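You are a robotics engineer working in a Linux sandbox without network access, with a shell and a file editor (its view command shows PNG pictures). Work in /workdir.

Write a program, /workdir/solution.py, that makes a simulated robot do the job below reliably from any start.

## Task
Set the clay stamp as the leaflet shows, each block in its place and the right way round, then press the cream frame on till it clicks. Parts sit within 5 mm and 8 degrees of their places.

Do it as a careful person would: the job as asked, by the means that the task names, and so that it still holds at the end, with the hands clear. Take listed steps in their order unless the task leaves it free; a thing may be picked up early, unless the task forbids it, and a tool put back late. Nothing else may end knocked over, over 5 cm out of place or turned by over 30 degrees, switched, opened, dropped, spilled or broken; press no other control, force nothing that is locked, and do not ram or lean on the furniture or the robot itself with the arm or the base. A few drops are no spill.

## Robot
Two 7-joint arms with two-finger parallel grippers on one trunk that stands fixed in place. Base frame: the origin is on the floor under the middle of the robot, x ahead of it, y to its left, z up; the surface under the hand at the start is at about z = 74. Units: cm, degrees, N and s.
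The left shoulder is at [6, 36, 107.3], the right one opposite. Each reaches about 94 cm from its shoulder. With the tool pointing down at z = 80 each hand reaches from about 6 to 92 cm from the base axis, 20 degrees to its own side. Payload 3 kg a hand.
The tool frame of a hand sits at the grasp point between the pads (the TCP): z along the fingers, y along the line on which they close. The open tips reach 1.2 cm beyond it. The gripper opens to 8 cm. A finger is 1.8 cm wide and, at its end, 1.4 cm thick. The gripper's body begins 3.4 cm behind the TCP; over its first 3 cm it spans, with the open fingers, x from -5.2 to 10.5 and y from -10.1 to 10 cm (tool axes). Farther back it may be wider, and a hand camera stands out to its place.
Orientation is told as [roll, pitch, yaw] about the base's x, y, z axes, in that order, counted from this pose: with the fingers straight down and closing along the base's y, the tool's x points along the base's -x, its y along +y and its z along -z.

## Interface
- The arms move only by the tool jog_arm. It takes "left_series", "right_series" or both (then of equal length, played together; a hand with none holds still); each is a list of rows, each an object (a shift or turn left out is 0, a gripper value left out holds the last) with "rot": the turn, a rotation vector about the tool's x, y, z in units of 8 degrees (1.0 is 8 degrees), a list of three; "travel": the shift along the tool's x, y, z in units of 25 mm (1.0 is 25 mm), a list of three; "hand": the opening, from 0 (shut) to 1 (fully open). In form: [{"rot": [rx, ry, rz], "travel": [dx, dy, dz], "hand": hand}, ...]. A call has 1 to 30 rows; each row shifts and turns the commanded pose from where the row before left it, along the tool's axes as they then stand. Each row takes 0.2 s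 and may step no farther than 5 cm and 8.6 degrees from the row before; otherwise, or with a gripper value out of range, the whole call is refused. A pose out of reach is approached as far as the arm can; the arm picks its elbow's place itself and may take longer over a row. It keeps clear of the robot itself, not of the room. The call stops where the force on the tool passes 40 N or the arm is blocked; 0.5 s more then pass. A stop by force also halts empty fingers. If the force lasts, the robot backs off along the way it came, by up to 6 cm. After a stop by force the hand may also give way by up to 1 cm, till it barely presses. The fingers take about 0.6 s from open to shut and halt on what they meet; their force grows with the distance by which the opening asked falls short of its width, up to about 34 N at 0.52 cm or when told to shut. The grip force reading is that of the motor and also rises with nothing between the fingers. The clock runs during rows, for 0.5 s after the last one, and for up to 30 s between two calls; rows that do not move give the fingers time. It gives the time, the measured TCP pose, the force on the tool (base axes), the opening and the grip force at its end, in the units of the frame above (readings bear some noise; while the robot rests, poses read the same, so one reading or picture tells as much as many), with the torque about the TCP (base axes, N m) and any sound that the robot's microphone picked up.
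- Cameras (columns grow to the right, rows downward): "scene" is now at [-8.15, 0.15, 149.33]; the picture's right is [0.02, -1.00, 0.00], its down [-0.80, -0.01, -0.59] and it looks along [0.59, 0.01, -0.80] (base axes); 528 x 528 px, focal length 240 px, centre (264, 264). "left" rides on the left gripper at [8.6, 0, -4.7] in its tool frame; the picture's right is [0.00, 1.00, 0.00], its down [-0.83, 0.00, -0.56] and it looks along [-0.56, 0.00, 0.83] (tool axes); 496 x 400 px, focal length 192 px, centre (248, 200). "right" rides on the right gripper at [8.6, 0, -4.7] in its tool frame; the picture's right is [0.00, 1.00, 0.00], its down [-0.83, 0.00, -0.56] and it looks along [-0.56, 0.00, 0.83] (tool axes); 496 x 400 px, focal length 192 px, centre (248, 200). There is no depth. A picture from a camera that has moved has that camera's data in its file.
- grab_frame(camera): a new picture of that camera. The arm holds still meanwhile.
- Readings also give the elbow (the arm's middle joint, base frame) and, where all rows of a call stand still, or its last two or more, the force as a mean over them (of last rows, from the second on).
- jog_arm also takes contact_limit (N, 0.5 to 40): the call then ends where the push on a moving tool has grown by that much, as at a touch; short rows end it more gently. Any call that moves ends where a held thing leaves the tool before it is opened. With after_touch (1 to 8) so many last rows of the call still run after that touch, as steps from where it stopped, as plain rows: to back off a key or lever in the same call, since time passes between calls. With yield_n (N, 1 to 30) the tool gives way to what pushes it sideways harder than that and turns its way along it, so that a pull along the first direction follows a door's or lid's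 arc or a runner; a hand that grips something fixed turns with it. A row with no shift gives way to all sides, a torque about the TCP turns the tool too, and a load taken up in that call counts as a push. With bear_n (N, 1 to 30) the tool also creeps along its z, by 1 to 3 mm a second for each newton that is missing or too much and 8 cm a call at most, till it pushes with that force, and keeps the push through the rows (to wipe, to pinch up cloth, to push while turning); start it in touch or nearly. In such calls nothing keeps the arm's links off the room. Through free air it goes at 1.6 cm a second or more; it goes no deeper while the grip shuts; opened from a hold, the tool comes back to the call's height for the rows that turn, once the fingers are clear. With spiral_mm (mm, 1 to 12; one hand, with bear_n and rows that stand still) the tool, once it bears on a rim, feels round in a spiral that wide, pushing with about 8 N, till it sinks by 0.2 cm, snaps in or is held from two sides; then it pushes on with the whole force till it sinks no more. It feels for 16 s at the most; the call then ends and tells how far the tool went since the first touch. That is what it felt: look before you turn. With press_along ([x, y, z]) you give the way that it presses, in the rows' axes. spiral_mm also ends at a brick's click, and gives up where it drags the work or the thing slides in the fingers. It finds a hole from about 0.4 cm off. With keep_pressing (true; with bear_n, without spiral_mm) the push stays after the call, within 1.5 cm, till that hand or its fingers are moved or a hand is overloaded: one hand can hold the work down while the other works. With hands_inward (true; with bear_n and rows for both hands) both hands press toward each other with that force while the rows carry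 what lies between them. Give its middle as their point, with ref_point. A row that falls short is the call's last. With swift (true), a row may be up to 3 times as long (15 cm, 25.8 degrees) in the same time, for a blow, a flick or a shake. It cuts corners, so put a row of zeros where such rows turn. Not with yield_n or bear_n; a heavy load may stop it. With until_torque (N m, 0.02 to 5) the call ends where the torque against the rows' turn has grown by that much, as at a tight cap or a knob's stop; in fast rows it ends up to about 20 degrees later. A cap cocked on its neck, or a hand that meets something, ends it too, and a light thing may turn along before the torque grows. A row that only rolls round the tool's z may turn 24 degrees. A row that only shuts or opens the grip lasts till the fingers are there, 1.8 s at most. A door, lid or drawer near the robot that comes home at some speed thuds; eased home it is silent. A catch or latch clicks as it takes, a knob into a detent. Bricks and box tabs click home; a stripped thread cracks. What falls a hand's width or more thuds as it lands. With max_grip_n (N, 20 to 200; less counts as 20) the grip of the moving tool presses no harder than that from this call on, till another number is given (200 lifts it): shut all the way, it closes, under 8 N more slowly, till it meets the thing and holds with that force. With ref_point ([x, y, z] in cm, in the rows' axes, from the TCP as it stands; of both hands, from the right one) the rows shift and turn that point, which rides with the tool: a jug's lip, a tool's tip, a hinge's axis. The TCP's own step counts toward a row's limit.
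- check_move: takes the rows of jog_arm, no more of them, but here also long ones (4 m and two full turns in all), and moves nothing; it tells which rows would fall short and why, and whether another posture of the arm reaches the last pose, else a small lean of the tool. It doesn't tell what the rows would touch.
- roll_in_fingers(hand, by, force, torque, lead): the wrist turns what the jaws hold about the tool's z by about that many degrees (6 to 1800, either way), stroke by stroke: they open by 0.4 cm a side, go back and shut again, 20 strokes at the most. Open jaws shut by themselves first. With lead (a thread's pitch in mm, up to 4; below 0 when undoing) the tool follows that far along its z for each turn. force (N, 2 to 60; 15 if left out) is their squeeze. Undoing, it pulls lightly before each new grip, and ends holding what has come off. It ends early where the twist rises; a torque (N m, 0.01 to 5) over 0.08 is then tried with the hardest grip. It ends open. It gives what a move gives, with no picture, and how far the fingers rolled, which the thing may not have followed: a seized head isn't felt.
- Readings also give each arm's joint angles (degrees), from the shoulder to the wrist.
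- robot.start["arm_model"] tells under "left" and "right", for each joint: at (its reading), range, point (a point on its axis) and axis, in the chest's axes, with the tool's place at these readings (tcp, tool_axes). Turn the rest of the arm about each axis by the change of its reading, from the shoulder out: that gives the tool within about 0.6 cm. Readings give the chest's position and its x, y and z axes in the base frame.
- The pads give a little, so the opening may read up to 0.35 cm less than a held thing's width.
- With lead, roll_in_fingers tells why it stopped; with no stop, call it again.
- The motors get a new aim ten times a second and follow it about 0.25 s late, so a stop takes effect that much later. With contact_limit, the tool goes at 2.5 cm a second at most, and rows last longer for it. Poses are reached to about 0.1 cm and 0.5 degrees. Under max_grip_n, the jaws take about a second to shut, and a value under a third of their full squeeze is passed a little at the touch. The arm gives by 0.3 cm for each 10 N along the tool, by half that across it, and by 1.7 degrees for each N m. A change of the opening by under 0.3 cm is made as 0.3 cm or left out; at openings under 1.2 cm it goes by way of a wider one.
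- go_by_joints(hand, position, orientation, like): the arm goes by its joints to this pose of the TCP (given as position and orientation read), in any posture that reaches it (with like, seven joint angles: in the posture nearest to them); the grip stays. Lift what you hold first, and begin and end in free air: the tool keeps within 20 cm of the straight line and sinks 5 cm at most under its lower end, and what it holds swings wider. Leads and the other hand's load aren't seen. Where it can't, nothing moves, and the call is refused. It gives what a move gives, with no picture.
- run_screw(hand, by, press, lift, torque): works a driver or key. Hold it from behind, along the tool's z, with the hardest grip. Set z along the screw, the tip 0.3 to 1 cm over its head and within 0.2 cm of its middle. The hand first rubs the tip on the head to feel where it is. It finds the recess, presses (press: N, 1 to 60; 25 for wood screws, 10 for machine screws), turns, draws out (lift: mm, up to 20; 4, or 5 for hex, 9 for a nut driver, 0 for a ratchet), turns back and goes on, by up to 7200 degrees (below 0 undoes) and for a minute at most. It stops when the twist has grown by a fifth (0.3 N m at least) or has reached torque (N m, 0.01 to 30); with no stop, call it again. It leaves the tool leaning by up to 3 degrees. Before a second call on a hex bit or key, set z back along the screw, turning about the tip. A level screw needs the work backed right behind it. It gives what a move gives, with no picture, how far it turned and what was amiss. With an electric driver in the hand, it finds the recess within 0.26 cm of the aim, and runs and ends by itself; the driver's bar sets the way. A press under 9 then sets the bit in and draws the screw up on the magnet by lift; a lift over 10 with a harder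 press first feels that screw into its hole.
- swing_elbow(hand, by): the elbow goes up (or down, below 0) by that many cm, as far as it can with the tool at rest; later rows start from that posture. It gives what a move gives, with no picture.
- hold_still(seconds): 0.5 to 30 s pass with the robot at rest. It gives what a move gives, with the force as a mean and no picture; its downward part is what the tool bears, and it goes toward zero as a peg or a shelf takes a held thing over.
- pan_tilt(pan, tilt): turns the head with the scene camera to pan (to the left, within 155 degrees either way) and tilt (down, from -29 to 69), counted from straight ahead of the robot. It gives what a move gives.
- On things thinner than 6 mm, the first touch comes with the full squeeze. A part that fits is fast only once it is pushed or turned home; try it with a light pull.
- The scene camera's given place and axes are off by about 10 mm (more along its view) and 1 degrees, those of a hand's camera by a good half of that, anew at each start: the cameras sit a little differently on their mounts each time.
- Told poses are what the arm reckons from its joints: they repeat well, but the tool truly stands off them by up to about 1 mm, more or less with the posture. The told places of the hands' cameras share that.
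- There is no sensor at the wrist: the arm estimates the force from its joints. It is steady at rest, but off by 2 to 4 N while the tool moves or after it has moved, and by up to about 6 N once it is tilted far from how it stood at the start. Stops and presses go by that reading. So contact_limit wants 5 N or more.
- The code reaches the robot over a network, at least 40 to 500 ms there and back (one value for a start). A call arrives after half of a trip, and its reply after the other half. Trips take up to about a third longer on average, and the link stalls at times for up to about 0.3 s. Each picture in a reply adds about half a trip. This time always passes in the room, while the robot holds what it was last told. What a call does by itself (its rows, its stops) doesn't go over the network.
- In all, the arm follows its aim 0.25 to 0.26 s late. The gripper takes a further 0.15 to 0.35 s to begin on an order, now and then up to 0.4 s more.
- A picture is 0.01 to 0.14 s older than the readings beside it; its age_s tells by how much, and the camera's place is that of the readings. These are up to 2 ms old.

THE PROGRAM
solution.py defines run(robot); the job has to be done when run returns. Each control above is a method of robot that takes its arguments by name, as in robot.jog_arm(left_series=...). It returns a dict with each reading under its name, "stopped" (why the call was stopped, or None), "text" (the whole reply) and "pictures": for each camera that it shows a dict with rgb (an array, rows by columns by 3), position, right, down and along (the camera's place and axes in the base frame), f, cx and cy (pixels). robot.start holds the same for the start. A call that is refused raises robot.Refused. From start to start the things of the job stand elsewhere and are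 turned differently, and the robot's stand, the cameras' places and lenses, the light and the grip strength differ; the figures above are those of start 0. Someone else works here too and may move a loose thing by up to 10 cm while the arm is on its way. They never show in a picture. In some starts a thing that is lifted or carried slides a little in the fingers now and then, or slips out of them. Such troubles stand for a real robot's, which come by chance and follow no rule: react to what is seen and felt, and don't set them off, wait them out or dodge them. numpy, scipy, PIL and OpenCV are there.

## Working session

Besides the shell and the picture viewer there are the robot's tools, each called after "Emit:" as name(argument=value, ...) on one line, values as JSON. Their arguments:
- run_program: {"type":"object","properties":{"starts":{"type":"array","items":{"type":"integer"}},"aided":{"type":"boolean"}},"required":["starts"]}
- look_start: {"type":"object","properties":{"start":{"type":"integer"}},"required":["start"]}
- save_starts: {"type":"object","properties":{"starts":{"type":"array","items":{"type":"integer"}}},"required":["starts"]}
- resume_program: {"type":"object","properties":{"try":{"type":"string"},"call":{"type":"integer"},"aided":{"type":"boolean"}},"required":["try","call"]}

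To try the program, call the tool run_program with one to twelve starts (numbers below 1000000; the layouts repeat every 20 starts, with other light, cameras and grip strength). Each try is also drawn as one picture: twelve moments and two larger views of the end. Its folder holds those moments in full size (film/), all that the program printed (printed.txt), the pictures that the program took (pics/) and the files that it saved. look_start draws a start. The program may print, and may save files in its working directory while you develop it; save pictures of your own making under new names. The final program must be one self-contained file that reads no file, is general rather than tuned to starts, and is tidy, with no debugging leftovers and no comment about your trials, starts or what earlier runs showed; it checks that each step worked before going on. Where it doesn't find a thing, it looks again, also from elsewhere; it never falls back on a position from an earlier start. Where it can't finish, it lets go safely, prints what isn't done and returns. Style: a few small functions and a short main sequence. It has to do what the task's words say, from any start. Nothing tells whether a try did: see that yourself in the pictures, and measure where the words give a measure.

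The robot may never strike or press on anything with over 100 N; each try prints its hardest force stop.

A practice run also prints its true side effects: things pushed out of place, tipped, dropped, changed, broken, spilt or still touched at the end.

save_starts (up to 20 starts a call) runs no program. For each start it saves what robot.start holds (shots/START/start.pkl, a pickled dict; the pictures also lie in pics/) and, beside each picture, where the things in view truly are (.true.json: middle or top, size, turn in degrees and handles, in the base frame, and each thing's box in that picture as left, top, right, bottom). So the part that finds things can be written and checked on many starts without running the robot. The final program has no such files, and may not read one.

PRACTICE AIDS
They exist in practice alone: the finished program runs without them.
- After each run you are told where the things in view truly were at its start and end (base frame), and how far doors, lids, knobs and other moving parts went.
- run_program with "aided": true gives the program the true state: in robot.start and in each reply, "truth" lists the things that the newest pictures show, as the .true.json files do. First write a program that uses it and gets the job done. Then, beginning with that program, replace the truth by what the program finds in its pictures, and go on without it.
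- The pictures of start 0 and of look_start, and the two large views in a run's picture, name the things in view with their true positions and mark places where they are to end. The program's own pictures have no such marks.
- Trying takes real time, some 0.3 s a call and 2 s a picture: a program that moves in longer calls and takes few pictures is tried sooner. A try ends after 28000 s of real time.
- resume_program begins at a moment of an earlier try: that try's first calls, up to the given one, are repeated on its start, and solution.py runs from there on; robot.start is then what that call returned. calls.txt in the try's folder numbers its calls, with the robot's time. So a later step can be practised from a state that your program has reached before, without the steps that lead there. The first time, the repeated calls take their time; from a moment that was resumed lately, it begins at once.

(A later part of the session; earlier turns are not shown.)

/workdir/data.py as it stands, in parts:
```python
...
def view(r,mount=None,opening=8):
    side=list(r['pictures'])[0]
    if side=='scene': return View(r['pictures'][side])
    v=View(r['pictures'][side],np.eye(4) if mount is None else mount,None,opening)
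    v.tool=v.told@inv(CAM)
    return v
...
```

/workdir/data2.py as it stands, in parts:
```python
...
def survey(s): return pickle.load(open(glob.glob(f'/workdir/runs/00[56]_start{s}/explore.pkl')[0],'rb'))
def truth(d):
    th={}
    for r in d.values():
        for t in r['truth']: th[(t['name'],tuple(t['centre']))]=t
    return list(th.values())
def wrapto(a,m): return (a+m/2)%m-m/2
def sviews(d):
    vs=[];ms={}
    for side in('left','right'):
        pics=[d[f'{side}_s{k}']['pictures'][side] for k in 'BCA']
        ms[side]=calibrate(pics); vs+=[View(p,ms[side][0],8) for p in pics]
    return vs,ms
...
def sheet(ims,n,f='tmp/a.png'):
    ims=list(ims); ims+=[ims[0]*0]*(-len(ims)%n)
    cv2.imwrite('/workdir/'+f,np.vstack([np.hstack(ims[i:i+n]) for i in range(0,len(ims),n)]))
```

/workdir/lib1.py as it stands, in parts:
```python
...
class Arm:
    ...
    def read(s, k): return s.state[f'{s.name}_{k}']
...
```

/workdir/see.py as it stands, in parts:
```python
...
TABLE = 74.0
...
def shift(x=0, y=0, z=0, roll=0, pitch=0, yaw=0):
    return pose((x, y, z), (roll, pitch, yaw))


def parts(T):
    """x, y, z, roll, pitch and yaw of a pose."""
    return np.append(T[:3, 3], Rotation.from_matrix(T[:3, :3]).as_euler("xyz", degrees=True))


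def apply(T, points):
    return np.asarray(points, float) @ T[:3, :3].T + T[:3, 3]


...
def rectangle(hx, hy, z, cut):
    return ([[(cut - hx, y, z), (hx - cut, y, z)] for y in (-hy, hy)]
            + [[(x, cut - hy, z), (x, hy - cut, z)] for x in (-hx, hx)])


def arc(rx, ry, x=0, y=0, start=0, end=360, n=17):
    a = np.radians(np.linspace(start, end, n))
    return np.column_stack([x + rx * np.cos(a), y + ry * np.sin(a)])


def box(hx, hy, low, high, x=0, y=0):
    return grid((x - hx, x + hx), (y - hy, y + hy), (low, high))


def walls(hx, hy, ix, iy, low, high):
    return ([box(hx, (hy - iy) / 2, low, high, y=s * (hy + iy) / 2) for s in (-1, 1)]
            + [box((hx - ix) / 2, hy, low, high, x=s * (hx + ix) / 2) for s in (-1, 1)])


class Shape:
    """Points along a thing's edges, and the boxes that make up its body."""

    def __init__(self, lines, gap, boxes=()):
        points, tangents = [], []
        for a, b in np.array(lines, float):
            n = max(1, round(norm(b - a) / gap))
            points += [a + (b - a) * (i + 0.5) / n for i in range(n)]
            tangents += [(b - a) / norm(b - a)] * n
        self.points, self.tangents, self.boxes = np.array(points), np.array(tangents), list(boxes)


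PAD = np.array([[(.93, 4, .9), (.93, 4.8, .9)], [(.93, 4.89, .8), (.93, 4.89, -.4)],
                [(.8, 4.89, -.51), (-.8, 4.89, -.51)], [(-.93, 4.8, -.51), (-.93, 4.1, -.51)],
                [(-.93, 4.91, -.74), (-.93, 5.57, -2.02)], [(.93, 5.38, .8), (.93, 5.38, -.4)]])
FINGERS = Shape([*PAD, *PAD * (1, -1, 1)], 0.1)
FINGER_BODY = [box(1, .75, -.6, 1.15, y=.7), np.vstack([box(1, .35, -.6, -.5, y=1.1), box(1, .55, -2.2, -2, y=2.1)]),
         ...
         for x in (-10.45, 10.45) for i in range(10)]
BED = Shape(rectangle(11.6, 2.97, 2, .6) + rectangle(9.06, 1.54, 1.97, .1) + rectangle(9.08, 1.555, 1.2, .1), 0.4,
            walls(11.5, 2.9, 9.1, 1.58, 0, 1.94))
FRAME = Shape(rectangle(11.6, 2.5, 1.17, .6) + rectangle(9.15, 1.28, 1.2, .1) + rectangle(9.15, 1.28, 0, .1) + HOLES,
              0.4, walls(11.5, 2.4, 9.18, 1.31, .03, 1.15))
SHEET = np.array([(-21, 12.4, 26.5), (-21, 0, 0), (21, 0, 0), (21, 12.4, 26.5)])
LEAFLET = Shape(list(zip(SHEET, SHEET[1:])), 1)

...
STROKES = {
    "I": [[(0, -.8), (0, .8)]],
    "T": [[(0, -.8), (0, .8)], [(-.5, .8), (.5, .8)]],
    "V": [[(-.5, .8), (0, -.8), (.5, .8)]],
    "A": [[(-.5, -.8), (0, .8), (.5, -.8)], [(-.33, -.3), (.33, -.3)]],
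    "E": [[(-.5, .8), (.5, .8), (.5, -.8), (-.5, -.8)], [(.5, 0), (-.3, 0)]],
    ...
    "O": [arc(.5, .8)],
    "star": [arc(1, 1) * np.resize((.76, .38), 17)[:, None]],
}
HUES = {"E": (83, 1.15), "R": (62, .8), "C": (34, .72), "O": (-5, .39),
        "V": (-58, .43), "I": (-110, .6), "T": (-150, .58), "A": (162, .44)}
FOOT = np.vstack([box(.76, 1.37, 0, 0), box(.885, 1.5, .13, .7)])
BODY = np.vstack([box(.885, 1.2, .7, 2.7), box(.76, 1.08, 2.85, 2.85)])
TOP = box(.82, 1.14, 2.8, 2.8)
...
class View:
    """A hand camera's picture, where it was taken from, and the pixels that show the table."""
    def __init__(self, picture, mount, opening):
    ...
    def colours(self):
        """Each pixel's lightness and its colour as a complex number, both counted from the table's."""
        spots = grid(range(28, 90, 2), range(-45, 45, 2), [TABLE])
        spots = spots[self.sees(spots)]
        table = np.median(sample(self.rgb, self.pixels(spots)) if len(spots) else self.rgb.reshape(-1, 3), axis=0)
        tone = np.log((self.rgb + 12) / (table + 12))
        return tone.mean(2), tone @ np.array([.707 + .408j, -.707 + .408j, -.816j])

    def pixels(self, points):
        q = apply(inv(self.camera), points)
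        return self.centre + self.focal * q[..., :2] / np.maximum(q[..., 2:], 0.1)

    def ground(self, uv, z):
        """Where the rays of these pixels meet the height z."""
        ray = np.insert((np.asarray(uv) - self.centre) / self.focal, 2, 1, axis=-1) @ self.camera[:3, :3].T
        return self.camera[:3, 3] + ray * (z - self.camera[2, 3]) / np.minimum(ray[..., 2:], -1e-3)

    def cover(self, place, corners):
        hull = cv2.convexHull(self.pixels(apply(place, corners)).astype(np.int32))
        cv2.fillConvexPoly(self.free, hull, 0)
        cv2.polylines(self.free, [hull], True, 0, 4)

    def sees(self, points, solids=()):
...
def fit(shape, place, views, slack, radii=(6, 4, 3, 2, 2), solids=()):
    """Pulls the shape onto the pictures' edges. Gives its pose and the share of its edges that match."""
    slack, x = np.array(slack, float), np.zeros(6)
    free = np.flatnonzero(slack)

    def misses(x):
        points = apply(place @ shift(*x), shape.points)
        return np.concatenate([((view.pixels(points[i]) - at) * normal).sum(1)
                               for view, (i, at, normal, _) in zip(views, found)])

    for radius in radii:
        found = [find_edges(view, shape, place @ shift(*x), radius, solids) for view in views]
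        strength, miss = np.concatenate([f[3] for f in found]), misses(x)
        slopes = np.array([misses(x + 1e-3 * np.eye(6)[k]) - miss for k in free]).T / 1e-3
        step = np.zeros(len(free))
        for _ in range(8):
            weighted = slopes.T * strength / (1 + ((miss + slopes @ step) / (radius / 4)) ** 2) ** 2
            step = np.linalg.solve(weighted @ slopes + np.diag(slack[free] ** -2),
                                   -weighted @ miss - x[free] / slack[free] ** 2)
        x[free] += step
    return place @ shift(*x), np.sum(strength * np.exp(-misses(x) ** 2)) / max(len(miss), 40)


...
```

```bash
cd /workdir && python - <<'E'
s=open('see.py').read()
s=s.replace("def __init__(self, lines, gap, boxes=()):","def __init__(self, lines, boxes=()):")
s=s.replace("n = max(1, round(norm(b - a) / gap))","n = round(7 * norm(b - a) ** 0.5)")
s=s.replace("Shape([*PAD, *PAD * (1, -1, 1)], 0.1)","Shape([*PAD, *PAD * (1, -1, 1)])")
s=s.replace("rectangle(9.08, 1.555, 1.2, .1), 0.4,","rectangle(9.08, 1.555, 1.2, .1),")
s=s.replace("              0.4, walls(11.5, 2.4","              walls(11.5, 2.4")
s=s.replace("Shape(list(zip(SHEET, SHEET[1:])), 1)","Shape(list(zip(SHEET, SHEET[1:])))")
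s=s.replace("max(len(miss), 40)","max(len(miss), 60)")
s+='''

# ---------------------------------------------------------------- finding blocks by colour and outline

def ink(view, name):
    """How strongly each pixel has the block's colour."""
    light, colour = view.colours()
    if name == "star":
        return (-light * np.clip((0.4 - abs(colour)) / 0.15, 0, 1)).astype(np.float32)
    hue, depth = HUES[name]
    turned = colour * np.exp(-1j * np.radians(hue))
    spread = np.degrees(abs(np.angle(turned + 0.1)))
    return np.clip(turned.real / depth * np.clip((22 - spread) / 10, 0, 1), 0, 0.8).astype(np.float32)


def blobs(view, name):
    """The table spots at which a patch of the block's colour and size is seen."""
    image = ink(view, name)
    if name == "star":
        image = cv2.morphologyEx(image, cv2.MORPH_TOPHAT, np.ones((2 * round(view.focal * 2.5 / (view.camera[2, 3] - TABLE)) + 1,) * 2))
    mask = cv2.morphologyEx((image > 0.45) * view.free, cv2.MORPH_OPEN, np.ones((2, 2)))
    _, _, stats, centres = cv2.connectedComponentsWithStats(cv2.morphologyEx(mask, cv2.MORPH_CLOSE, np.ones((5, 5))))
    for area, centre in zip(stats[1:, 4], centres[1:]):
        spot = view.ground(centre, TABLE + 1.5)
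        size = area * (apply(inv(view.camera), spot)[2] / view.focal) ** 2
        if 1.5 < size < 25 and 24 < spot[0] < 98 and abs(spot[1]) < 60:
            yield spot


def draw_block(view, name, place, corner, size):
    """Masks of the block's body, its top and its sign, as they would appear in a part of the picture."""
    body, top, sign = np.zeros((3, 4 * size[1], 4 * size[0]), np.uint8)

    def dots(points):
        return np.round(((view.pixels(apply(place, points)) - corner + 0.5) * 4 - 0.5) * 16).astype(np.int32)

    for mask, corners in ((body, FOOT), (body, BODY), (top, TOP)):
        cv2.fillConvexPoly(mask, cv2.convexHull(dots(corners)), 255, shift=4)
    if apply(inv(place), view.camera[:3, 3])[2] < 3.2:
        top[:] = 0
    else:
        for outline in dots(SIGNS[name]):
            cv2.fillConvexPoly(sign, cv2.convexHull(outline), 255, shift=4)
    masks = np.dstack([body & ~sign, top & ~sign, sign])
    return cv2.resize(masks, tuple(size), interpolation=cv2.INTER_AREA).astype(np.float32) / 255


def likeness(view, name, near):
    """A function that tells, from 0 to 1, how well the block at a pose close to this one explains the picture."""
    uv = view.pixels(apply(near, (0, 0, 1.5)) + box(2, 2, -2, 2))
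    corner = np.clip(uv.min(0), 0, 2 * view.centre - 8).astype(int)
    size = np.clip(uv.max(0), corner + 8, 2 * view.centre).astype(int) - corner
    window = np.s_[corner[1]:corner[1] + size[1], corner[0]:corner[0] + size[0]]
    free, broad = view.free[window].astype(np.float32)[..., None], min(size.max() / 16, 4)

    def detail(image):
        smooth = cv2.GaussianBlur(np.dstack([image, np.ones(free.shape)]).astype(np.float32) * free, (0, 0), broad)
        return (free * (image - smooth[..., :-1] / (smooth[..., -1:] + 1e-6))).reshape(-1, image.shape[2])

    seen = detail(ink(view, name)[window][..., None])[:, 0]

    def score(place):
        body, top, sign = detail(cv2.GaussianBlur(draw_block(view, name, place, corner, size), (0, 0), 0.9)).T
        _, rest = nnls(np.column_stack([body, body - 0.7 * top, body + top, body - sign]), seen)
        return 1 - rest ** 2 / (seen @ seen + 1e-6)
    return score


def refine(score, place, steps):
    """Climbs to the best pose nearby; steps are the first moves tried in x, y, z, roll, pitch and yaw."""
    axes = np.diag(np.array(steps, float))[np.flatnonzero(steps)]
    best = minimize(lambda x: -score(place @ shift(*x @ axes)), np.zeros(len(axes)), method="Nelder-Mead",
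                    options=dict(initial_simplex=np.eye(len(axes) + 1, len(axes), -1), xatol=0.05, fatol=1e-3))
    return place @ shift(*best.x @ axes), -best.fun
'''
s=s.replace('''    "star": [arc(1, 1) * np.resize((.76, .38), 17)[:, None]],
}''','''}
SIGNS = {name: np.array([[(*(end + dot), z) for end in ends for dot in arc(.16, .16, n=9) for z in (2.9, 3.15)]
                         for line in lines for ends in zip(line, line[1:])]) for name, lines in STROKES.items()}
SIGNS["star"] = np.array([[(*dot, z) for dot in [*arc(1, 1, 0, 0, a - 22.5, a + 22.5, 3) * [[.38], [.76], [.38]], (0, 0)]
                           for z in (2.9, 3.15)] for a in range(0, 360, 45)])''')
open('see.py','w').write(s)
E
cat > u4.py <<'E'
from data2 import *
import see
d=pickle.load(open('runs/003_start0/explore.pkl','rb')); ms=pickle.load(open('tmp/ms0.pkl','rb'))
TR={'S1':(61.3,2.9,-64),'C':(74.5,-45.2,-86),'R':(67.9,.1,-34),'A':(84.3,10,55),'V':(68.1,-24.9,-99),'I':(57.3,-1.2,-79),'T':(75.4,-24.3,175),'O':(66.7,25.9,10),'S2':(50.9,-28.1,94),'E':(69.7,-40,155)}
def views(k): return [(n,View(list(r['pictures'].values())[0],ms[list(r['pictures'])[0]][0],8)) for n,r in d.items() if n.startswith(k+'_')]
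def overlay(v,name,P,k=3,w=240,h=240):
    c=v.pixels(apply(P,(0,0,1.5))); corner=(c-(w/k/2,h/k/2)).astype(int); size=np.array((w//k,h//k))
    m=draw_block(v,name,P,corner,size); big=lambda a:cv2.resize(a,(w,h),interpolation=cv2.INTER_CUBIC)
    im=big(cv2.getRectSubPix((255*(np.clip(v.rgb[...,::-1],0,255)/255)**.7).astype(np.uint8),tuple(map(int,size)),tuple(map(float,corner+(size-1)/2))))
    e=(big(m[...,0])>.5).astype(np.uint8); e=e-cv2.erode(e,np.ones((2,2))); im[e>0]=(0,255,0)
    return np.ascontiguousarray(im[::-1,::-1])
if __name__=='__main__':
    ims=[]
    for k,(x,y,a) in TR.items():
        name='star' if k[0]=='S' else k
        for n,v in views(k):
            P=shift(x,y,74,yaw=a)
            if not v.sees(apply(P,[(0,0,1.5)]))[0]: continue
            t=time.time(); sc=likeness(v,name,P); Q,s=refine(sc,P,(.15,.15,0,0,0,3)); t=time.time()-t
            print(n,parts(inv(P)@Q)[[0,1,5]],round(s,2),'flip %.2f'%refine(sc,Q@shift(yaw=180),(.15,.15,0,0,0,3))[1],'t %.2f'%t,end=' | ' if len(ims)%2==0 else '\n')
            ims.append(overlay(v,name,Q))
    sheet(ims,8)
E
python u4.py
```

```text
S1_top [-0.12  0.06 -0.07] 0.83 flip 0.83 t 0.12 | S1_0 [-0.01  0.12  0.  ] 0.69 flip 0.69 t 0.06
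S1_1 [-0.07  0.16 -0.19] 0.72 flip 0.72 t 0.07 | S1_3 [-0.11  0.07  0.89] 0.5 flip 0.50 t 0.07
C_top [-0.02 -0.09 -0.39] 0.81 flip 0.50 t 0.11 | C_0 [-0.02 -0.09 -0.29] 0.85 flip 0.52 t 0.06
C_1 [-0.   -0.11  0.84] 0.83 flip 0.60 t 0.06 | C_2 [-0.02 -0.07 -0.52] 0.88 flip 0.58 t 0.06
C_3 [ 0.01 -0.08 -1.41] 0.84 flip 0.57 t 0.05 | R_top [0.05 0.1  0.4 ] 0.78 flip 0.37 t 0.13
R_0 [0.08 0.13 0.5 ] 0.85 flip 0.57 t 0.08 | R_1 [0.06 0.18 0.86] 0.89 flip 0.55 t 0.08
R_2 [0.04 0.12 0.24] 0.83 flip 0.50 t 0.08 | R_3 [ 0.04  0.08 -1.8 ] 0.83 flip 0.56 t 0.07
A_top [0.15 0.02 0.28] 0.84 flip 0.34 t 0.14 | V_0 [ 0.  0. -0.] 0.0 flip 0.00 t 0.03
V_1 [ 0.  0. -0.] 0.0 flip 0.00 t 0.04 | V_2 [ 0.  0. -0.] 0.0 flip 0.00 t 0.06
V_3 [ 0.  0. -0.] 0.0 flip 0.00 t 0.04 | I_top [-0.07  0.15 -0.13] 0.92 flip 0.92 t 0.11
I_0 [-0.08  0.17  0.3 ] 0.91 flip 0.91 t 0.05 | I_1 [-0.09  0.21  0.16] 0.88 flip 0.88 t 0.06
I_3 [-0.09  0.17  0.25] 0.87 flip 0.87 t 0.06 | T_top [0. 0. 0.] 0.0 flip 0.02 t 0.03
T_1 [0. 0. 0.] 0.0 flip 0.00 t 0.03 | T_2 [-0.04  0.43  1.26] 0.05 flip 0.04 t 0.06
T_3 [0. 0. 0.] 0.0 flip 0.00 t 0.07 | O_top [ 0.12  0.01 -0.35] 0.77 flip 0.77 t 0.11
O_0 [ 0.17  0.03 -0.36] 0.81 flip 0.82 t 0.08 | O_2 [ 0.09  0.05 -0.76] 0.82 flip 0.82 t 0.06
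O_3 [ 0.1  -0.04 -0.9 ] 0.88 flip 0.88 t 0.06 | S2_top [0.03 0.08 0.04] 0.92 flip 0.92 t 0.11
S2_0 [ 0.02  0.04 -0.05] 0.73 flip 0.73 t 0.05 | S2_1 [-0.02  0.11  0.12] 0.71 flip 0.71 t 0.07
S2_2 [-0.03  0.08  0.75] 0.79 flip 0.80 t 0.05 | S2_3 [-0.03  0.06  0.12] 0.73 flip 0.73 t 0.05
E_top [ 0.12 -0.02 -0.4 ] 0.84 flip 0.60 t 0.09 | E_0 [-0.48  0.27  6.62] 0.01 flip 0.01 t 0.08
E_2 [ 0.41 -0.1  -0.91] 0.0 flip 0.00 t 0.09 | E_3 [ 0.18  0.3  -6.55] 0.01 flip 0.00 t 0.11
```

View /workdir/tmp/a.png

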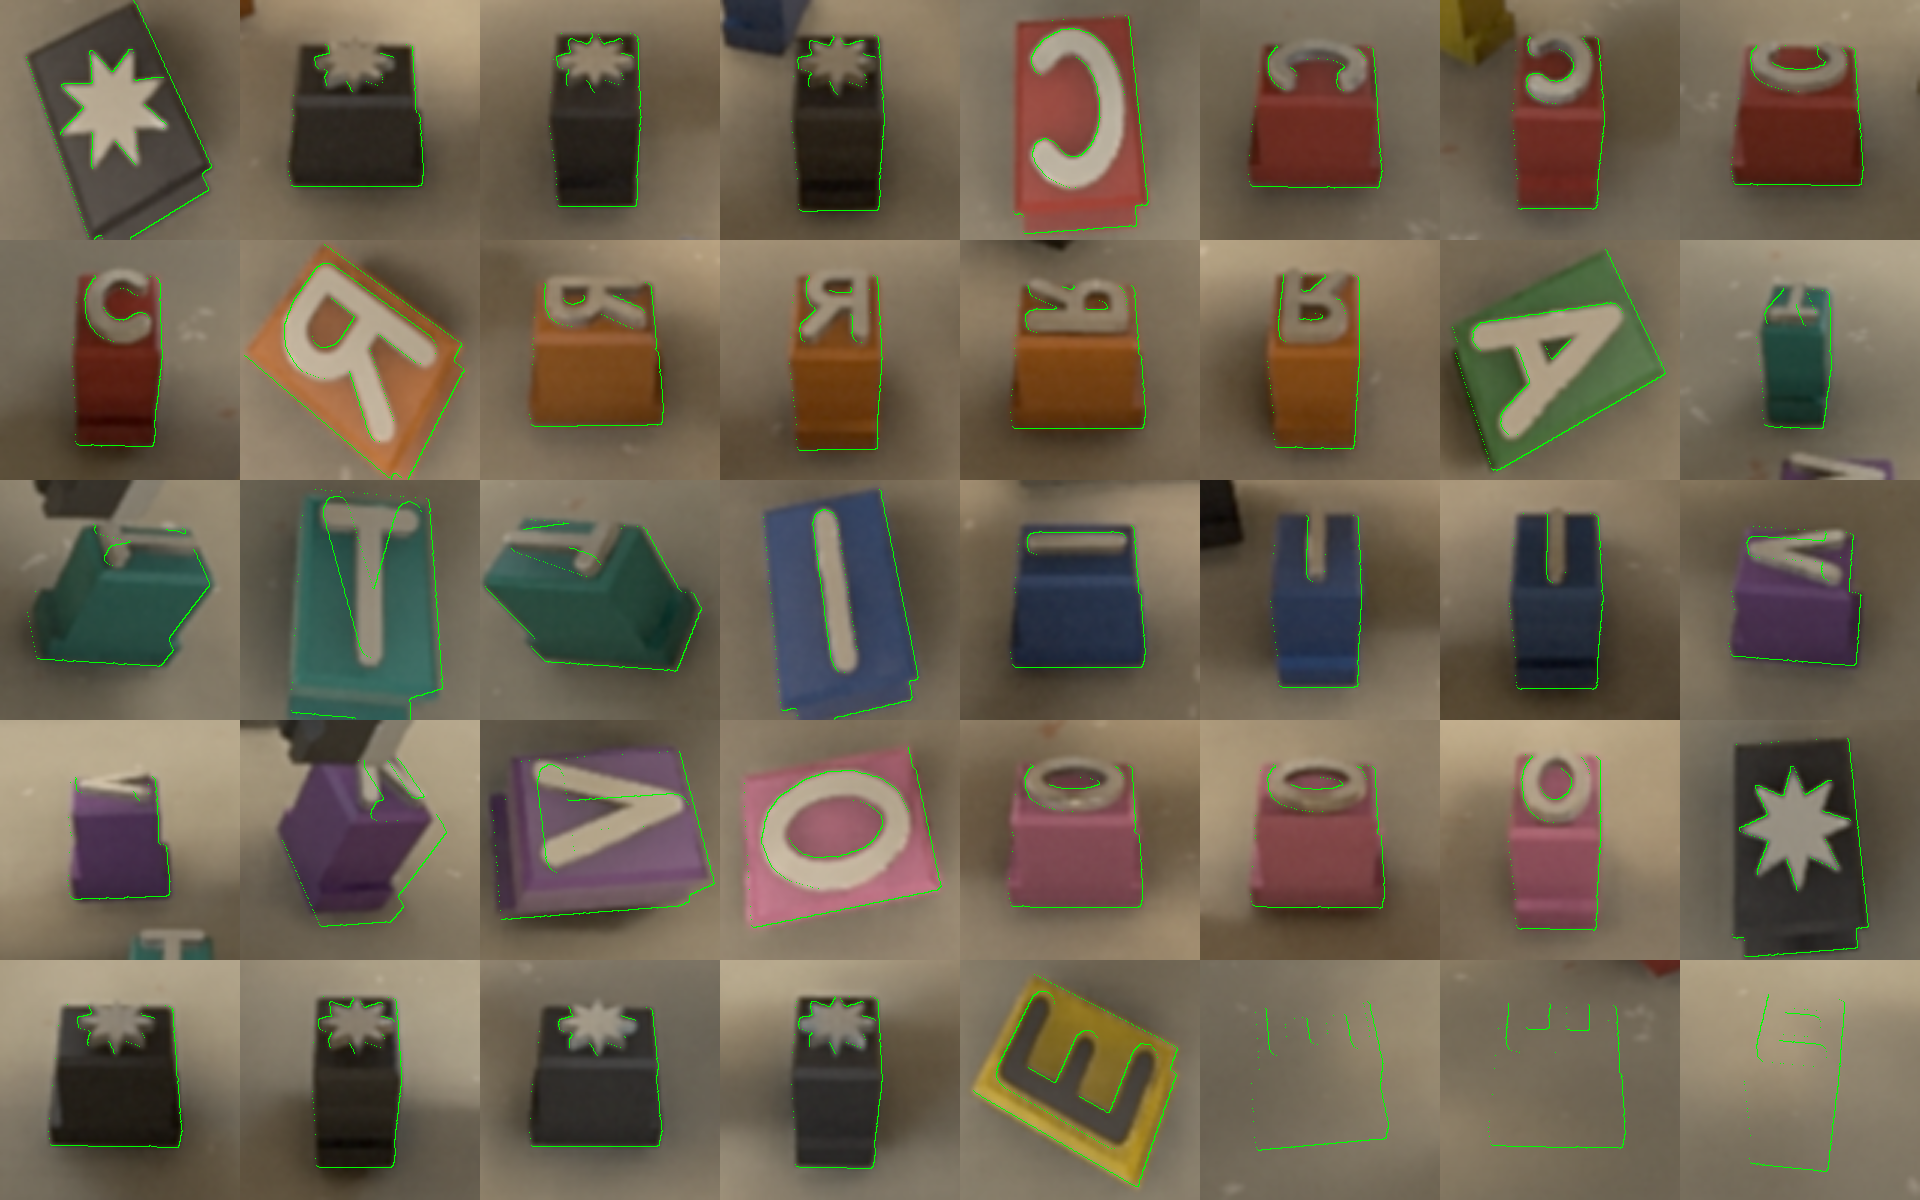

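```bash
cd /workdir && cat >> see.py <<'E'


def find_block(view, name, spot, rests):
    """The best pose of a block seen at a spot, lying in one of these ways, and its likeness."""
    score, tries = likeness(view, name, shift(*spot[:2], TABLE)), []
    for rest in rests:
        bases = [shift(*spot[:2], TABLE, yaw=yaw) for yaw in range(0, 360, 15)]
        for base in bases:
            m = cv2.moments(cv2.convexHull(view.pixels(apply(base @ rest, np.vstack([FOOT, BODY]))).astype(np.float32)))
            base[:3, 3] += spot - view.ground((m["m10"] / m["m00"], m["m01"] / m["m00"]), spot[2])
        for base in sorted(bases, key=lambda b: -score(b @ rest))[:3]:
            base, alike = refine(lambda b: score(b @ rest), base, (.2, .2, 0, 0, 0, 6))
            tries.append((base @ rest, alike))
    return max(tries, key=lambda t: t[1])
E
cat > u5.py <<'E'
from u4 import *
NAMES=list(HUES)+['star']
res={}
for s in map(int,sys.argv[1:]):
    d=survey(s); vs,ms=sviews(d); th=truth(d); t0=time.time()
    g=lambda n:[t for t in th if n in t['name']][0]
    t=g('stamp leaf')
    for v in vs: v.cover(shift(*t['centre'][:2],74,yaw=t['yaw'])@shift(y=-9.65),SHEET)
    bl=[t for t in th if 'block' in t['name']]; line=''; n=0
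    for name in NAMES:
        c=[]
        for v in vs:
            for spot in blobs(v,name):
                P,a=find_block(v,name,spot,[np.eye(4)]); n+=1
                t=min(bl,key=lambda t:norm(P[:2,3]-t['centre'][:2])); e=norm(P[:2,3]-t['centre'][:2])
                ok=e<1.5 and ('star' in t['name'])==(name=='star')
                c.append((a,ok,e,wrapto(parts(P)[5]-t['yaw'],180 if name in('star','O','I') else 360),tuple(t['centre']),P[:2,3],norm(v.camera[:3,3]-P[:3,3])))
        res[s,name]=c
        for key in {k[4] for k in c if k[1]}:
            b=max([k for k in c if k[1] and k[4]==key],key=lambda k:k[0]); line+=' %s%d %.2f/%.1f/%.0f'%(name[0],sum(k[1] and k[4]==key for k in c),b[0],b[2],b[3])
        bad=[k for k in c if not k[1]]
        if bad: line+=' [%d x %.2f]'%(len(bad),max(k[0] for k in bad))
    print(s,line,'n',n,'t %.0f'%(time.time()-t0))
pickle.dump(res,open(f'tmp/res{sys.argv[1]}.pkl','wb'))
E
export OMP_NUM_THREADS=1 OPENBLAS_NUM_THREADS=1 && (python u5.py 0 1 2 3 4 5 6 7 8 9 > tmp/o1 & python u5.py 10 11 12 13 14 15 16 17 18 19 > tmp/o2; wait); cat tmp/o1 tmp/o2
```

```text
0  E2 0.62/0.4/168 [2 x 0.29] R4 0.83/0.1/2 R2 0.12/1.0/60 [3 x 0.08] C2 0.87/0.3/-2 [3 x 0.06] O5 0.93/0.1/-4 V6 0.88/0.3/6 I6 0.85/0.2/1 [3 x 0.07] T6 0.88/0.2/-0 A5 0.68/0.1/-8 s3 0.88/0.2/0 s6 0.85/0.1/-2 [27 x 0.43] n 85 t 7
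1  E3 0.69/0.2/8 R6 0.91/0.2/2 R1 0.07/0.9/-144 C5 0.87/0.1/1 [3 x 0.05] O5 0.95/0.4/-1 V6 0.92/0.1/0 I6 0.94/0.1/0 T5 0.88/0.1/-1 A5 0.75/0.4/-16 s6 0.85/0.2/3 s3 0.85/0.1/1 [40 x 0.39] n 94 t 8
2  E6 0.75/0.8/-162 [2 x 0.43] R2 0.85/0.3/-3 R6 0.46/0.9/-179 [8 x 0.41] C3 0.53/0.2/179 [2 x 0.08] O3 0.90/0.1/1 V3 0.88/0.2/-0 [1 x 0.13] I6 0.90/0.2/0 [1 x 0.36] T2 0.82/0.5/0 A1 0.14/0.5/-102 s1 0.81/0.1/-0 s3 0.84/0.1/-0 [29 x 0.22] n 79 t 7
3  E4 0.73/0.4/23 [1 x 0.30] R5 0.84/0.2/2 R5 0.52/0.1/179 C3 0.80/0.2/5 [3 x 0.05] O3 0.93/0.1/-0 V5 0.90/0.3/4 [1 x 0.16] I5 0.83/0.1/-2 T6 0.81/0.3/5 A6 0.71/0.3/10 s6 0.84/0.1/1 s4 0.84/0.1/-0 [33 x 0.43] n 90 t 8
4  E5 0.55/0.9/5 [5 x 0.13] R2 0.77/0.4/-1 R3 0.48/0.6/179 C5 0.89/0.2/-0 [1 x 0.11] O2 0.91/0.4/1 V6 0.93/0.6/1 I4 0.87/0.4/0 T4 0.85/0.6/-4 A3 0.77/0.4/1 s3 0.80/0.3/1 s6 0.88/0.8/-0 [33 x 0.38] n 82 t 7
5  E3 0.60/0.2/1 [1 x 0.09] R2 0.37/0.2/-180 R6 0.88/0.3/2 [2 x 0.21] C2 0.89/0.1/-3 [1 x 0.24] O3 0.75/0.1/2 V4 0.91/0.2/1 I6 0.89/0.3/0 [2 x 0.23] T6 0.88/0.3/1 A6 0.79/0.5/-14 s2 0.85/0.2/1 s5 0.78/0.3/7 [47 x 0.34] n 98 t 8
6  E2 0.64/0.3/-7 [3 x 0.56] R2 0.50/0.1/-2 R6 0.86/0.1/-1 [8 x 0.09] C2 0.87/0.3/3 [1 x 0.02] O6 0.96/0.2/-4 V3 0.89/0.1/-1 I4 0.81/0.3/-3 T6 0.93/0.2/-1 A5 0.77/0.1/6 s3 0.78/0.1/3 s5 0.80/0.1/4 [42 x 0.37] n 98 t 8
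7  E4 0.45/0.4/177 R5 0.89/0.3/-2 R3 0.34/0.3/60 [2 x 0.09] C2 0.92/0.3/-1 [3 x 0.05] O3 0.92/0.3/0 V6 0.91/0.6/-2 I6 0.90/0.2/-1 T6 0.94/0.1/-0 A4 0.82/0.5/-15 s3 0.83/0.5/5 s6 0.83/0.2/3 [35 x 0.34] n 88 t 7
8  E5 0.65/0.4/2 R6 0.38/0.3/180 R3 0.86/0.1/-1 [2 x 0.28] C3 0.91/0.3/2 [1 x 0.14] O3 0.94/0.2/0 V4 0.89/0.2/-0 I6 0.94/0.0/0 T5 0.90/0.1/0 A6 0.80/0.1/-13 s6 0.81/0.1/1 s6 0.89/0.3/-3 [31 x 0.35] n 87 t 7
9  E5 0.71/0.7/-7 [1 x 0.12] R4 0.86/0.2/2 R5 0.48/0.6/179 [2 x 0.18] C3 0.90/0.1/1 [1 x 0.18] O2 0.94/0.5/1 V6 0.88/0.4/-2 I6 0.91/0.2/1 T6 0.88/0.2/1 A3 0.84/0.3/1 s6 0.86/0.3/-3 s5 0.87/0.3/3 [43 x 0.40] n 98 t 8
10  E6 0.67/0.9/-13 R5 0.57/0.3/-2 R4 0.90/0.2/1 [2 x 0.22] C3 0.91/0.1/-1 O4 0.86/0.0/1 V6 0.87/0.2/-0 I6 0.86/0.1/-1 T6 0.91/0.1/0 A6 0.75/0.8/-9 s5 0.78/0.1/3 s4 0.84/0.7/-4 [38 x 0.44] n 95 t 8
11  E3 0.58/0.2/3 [3 x 0.16] R3 0.89/0.5/-3 R2 0.44/0.1/-179 [16 x 0.32] C2 0.89/0.2/6 [1 x 0.02] O3 0.94/0.3/-1 V4 0.92/0.1/0 I6 0.92/0.1/0 [1 x 0.67] T3 0.86/0.1/1 A6 0.81/0.3/-4 s3 0.82/0.1/1 s6 0.84/0.3/-3 [39 x 0.38] n 101 t 9
12  E6 0.65/0.6/170 R6 0.89/0.1/1 R3 0.52/0.1/-6 [1 x 0.03] C3 0.66/0.3/177 O6 0.93/0.2/1 V4 0.87/0.2/3 I5 0.88/0.2/-1 T6 0.88/0.1/-0 A6 0.75/0.3/-10 s5 0.82/0.2/7 s3 0.84/0.3/-4 [34 x 0.37] n 88 t 7
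13  E3 0.50/0.3/0 [1 x 0.10] R2 0.38/0.2/179 R1 0.85/0.5/-1 [1 x 0.09] C2 0.88/0.0/-2 [1 x 0.03] O1 0.90/0.2/-1 V3 0.95/0.2/-0 I4 0.92/0.2/-0 T2 0.80/0.2/1 A3 0.75/0.2/-1 s3 0.82/0.1/0 s6 0.82/0.7/2 [41 x 0.29] n 74 t 6
14  E3 0.61/0.3/-178 [2 x 0.23] R6 0.86/0.3/0 R1 0.06/0.9/93 [3 x 0.32] C3 0.93/0.3/-5 [2 x 0.03] O2 0.92/0.3/0 [1 x 0.12] V5 0.94/0.6/2 [1 x 0.20] I4 0.88/0.2/-2 [1 x 0.04] T4 0.96/0.1/-1 A4 0.83/0.3/-1 s6 0.81/0.2/0 s3 0.81/0.2/-1 [39 x 0.51] n 90 t 8
15  E3 0.64/0.3/-3 R3 0.36/0.2/-0 R5 0.87/0.1/0 [3 x 0.20] C4 0.93/0.2/0 [5 x 0.21] O3 0.91/0.2/-0 V5 0.91/0.2/-1 I6 0.91/0.1/-0 T6 0.90/0.2/-1 A6 0.85/0.2/-0 s3 0.31/0.1/51 s6 0.86/0.1/3 [35 x 0.32] n 93 t 8
16  E6 0.75/1.0/167 [1 x 0.53] R3 0.64/0.9/178 R5 0.85/0.1/-2 [5 x 0.45] C1 0.88/0.1/1 [3 x 0.06] O4 0.92/0.0/1 V5 0.90/0.6/-9 [1 x 0.10] I6 0.91/0.1/0 T6 0.90/0.1/1 A5 0.81/0.1/-1 s6 0.86/0.0/1 s4 0.81/0.0/-0 [46 x 0.56] n 107 t 9
17  E6 0.76/0.2/1 [14 x 0.22] R2 0.34/0.2/-177 R3 0.85/0.1/1 [4 x 0.14] C2 0.91/0.2/0 [1 x 0.05] O1 0.72/0.1/-2 V6 0.89/0.1/0 I4 0.91/0.1/1 T6 0.87/0.1/-1 A3 0.69/0.1/3 s3 0.82/0.2/0 s6 0.84/0.3/4 [36 x 0.28] n 97 t 7
18  E3 0.56/0.4/-13 [2 x 0.30] R2 0.52/0.2/-180 R6 0.85/0.5/3 [4 x 0.08] C3 0.48/0.1/179 [3 x 0.05] O5 0.93/0.3/-0 [1 x 0.08] V3 0.67/0.1/-6 I6 0.84/0.3/0 T3 0.69/0.3/1 [1 x 0.10] A6 0.79/0.3/0 s6 0.80/0.4/1 s3 0.78/0.1/-1 [27 x 0.43] n 84 t 7
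19  E3 0.57/0.3/-3 [1 x 0.06] R5 0.92/0.3/-178 R2 0.38/0.1/-177 [5 x 0.16] C3 0.67/0.2/179 [4 x 0.21] O4 0.94/0.1/-2 V3 0.85/0.3/1 I6 0.89/0.2/1 [1 x 0.79] T5 0.90/0.1/1 [1 x 0.04] A5 0.81/0.5/-11 s6 0.86/0.4/6 s6 0.84/0.1/-0 [44 x 0.45] n 104 t 9
```

```bash
cd /workdir && cat > u6.py <<'E'
from u4 import *
res={**pickle.load(open('tmp/res0.pkl','rb')),**pickle.load(open('tmp/res10.pkl','rb'))}
ims=[]
for s,name in [(2,'C'),(12,'C'),(18,'C'),(19,'C'),(19,'R'),(2,'A'),(1,'A'),(8,'A'),(2,'E'),(7,'E'),(13,'E'),(18,'V'),(18,'T'),(15,'star'),(19,'I'),(17,'O')]:
    d=survey(s); vs,ms=sviews(d); c=res[s,name]
    b=max([k for k in c if k[1]==(name!='I')],key=lambda k:k[0])
    if name=='star': b=min([k for k in c if k[1]],key=lambda k:k[0])
    p=np.r_[b[5],75.5]
    for v in sorted([v for v in vs if v.sees(p[None])[0]],key=lambda v:norm(v.camera[:3,3]-p))[:2]:
        u=tuple(map(float,v.pixels(p))); f=lambda a:cv2.resize(cv2.getRectSubPix(a.astype(np.float32),(44,44),u),(176,176),interpolation=cv2.INTER_CUBIC)[::-1,::-1]
        im=np.clip(np.hstack([f(v.rgb[...,::-1].copy()),np.dstack([f(ink(v,name)*300)]*3)]),0,255).astype(np.uint8).copy(); cv2.putText(im,f'{s}{name}',(2,14),0,.5,(255,255,255)); ims.append(im)
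sheet(ims,5)
E
python u6.py
```

```text
(no output)
```

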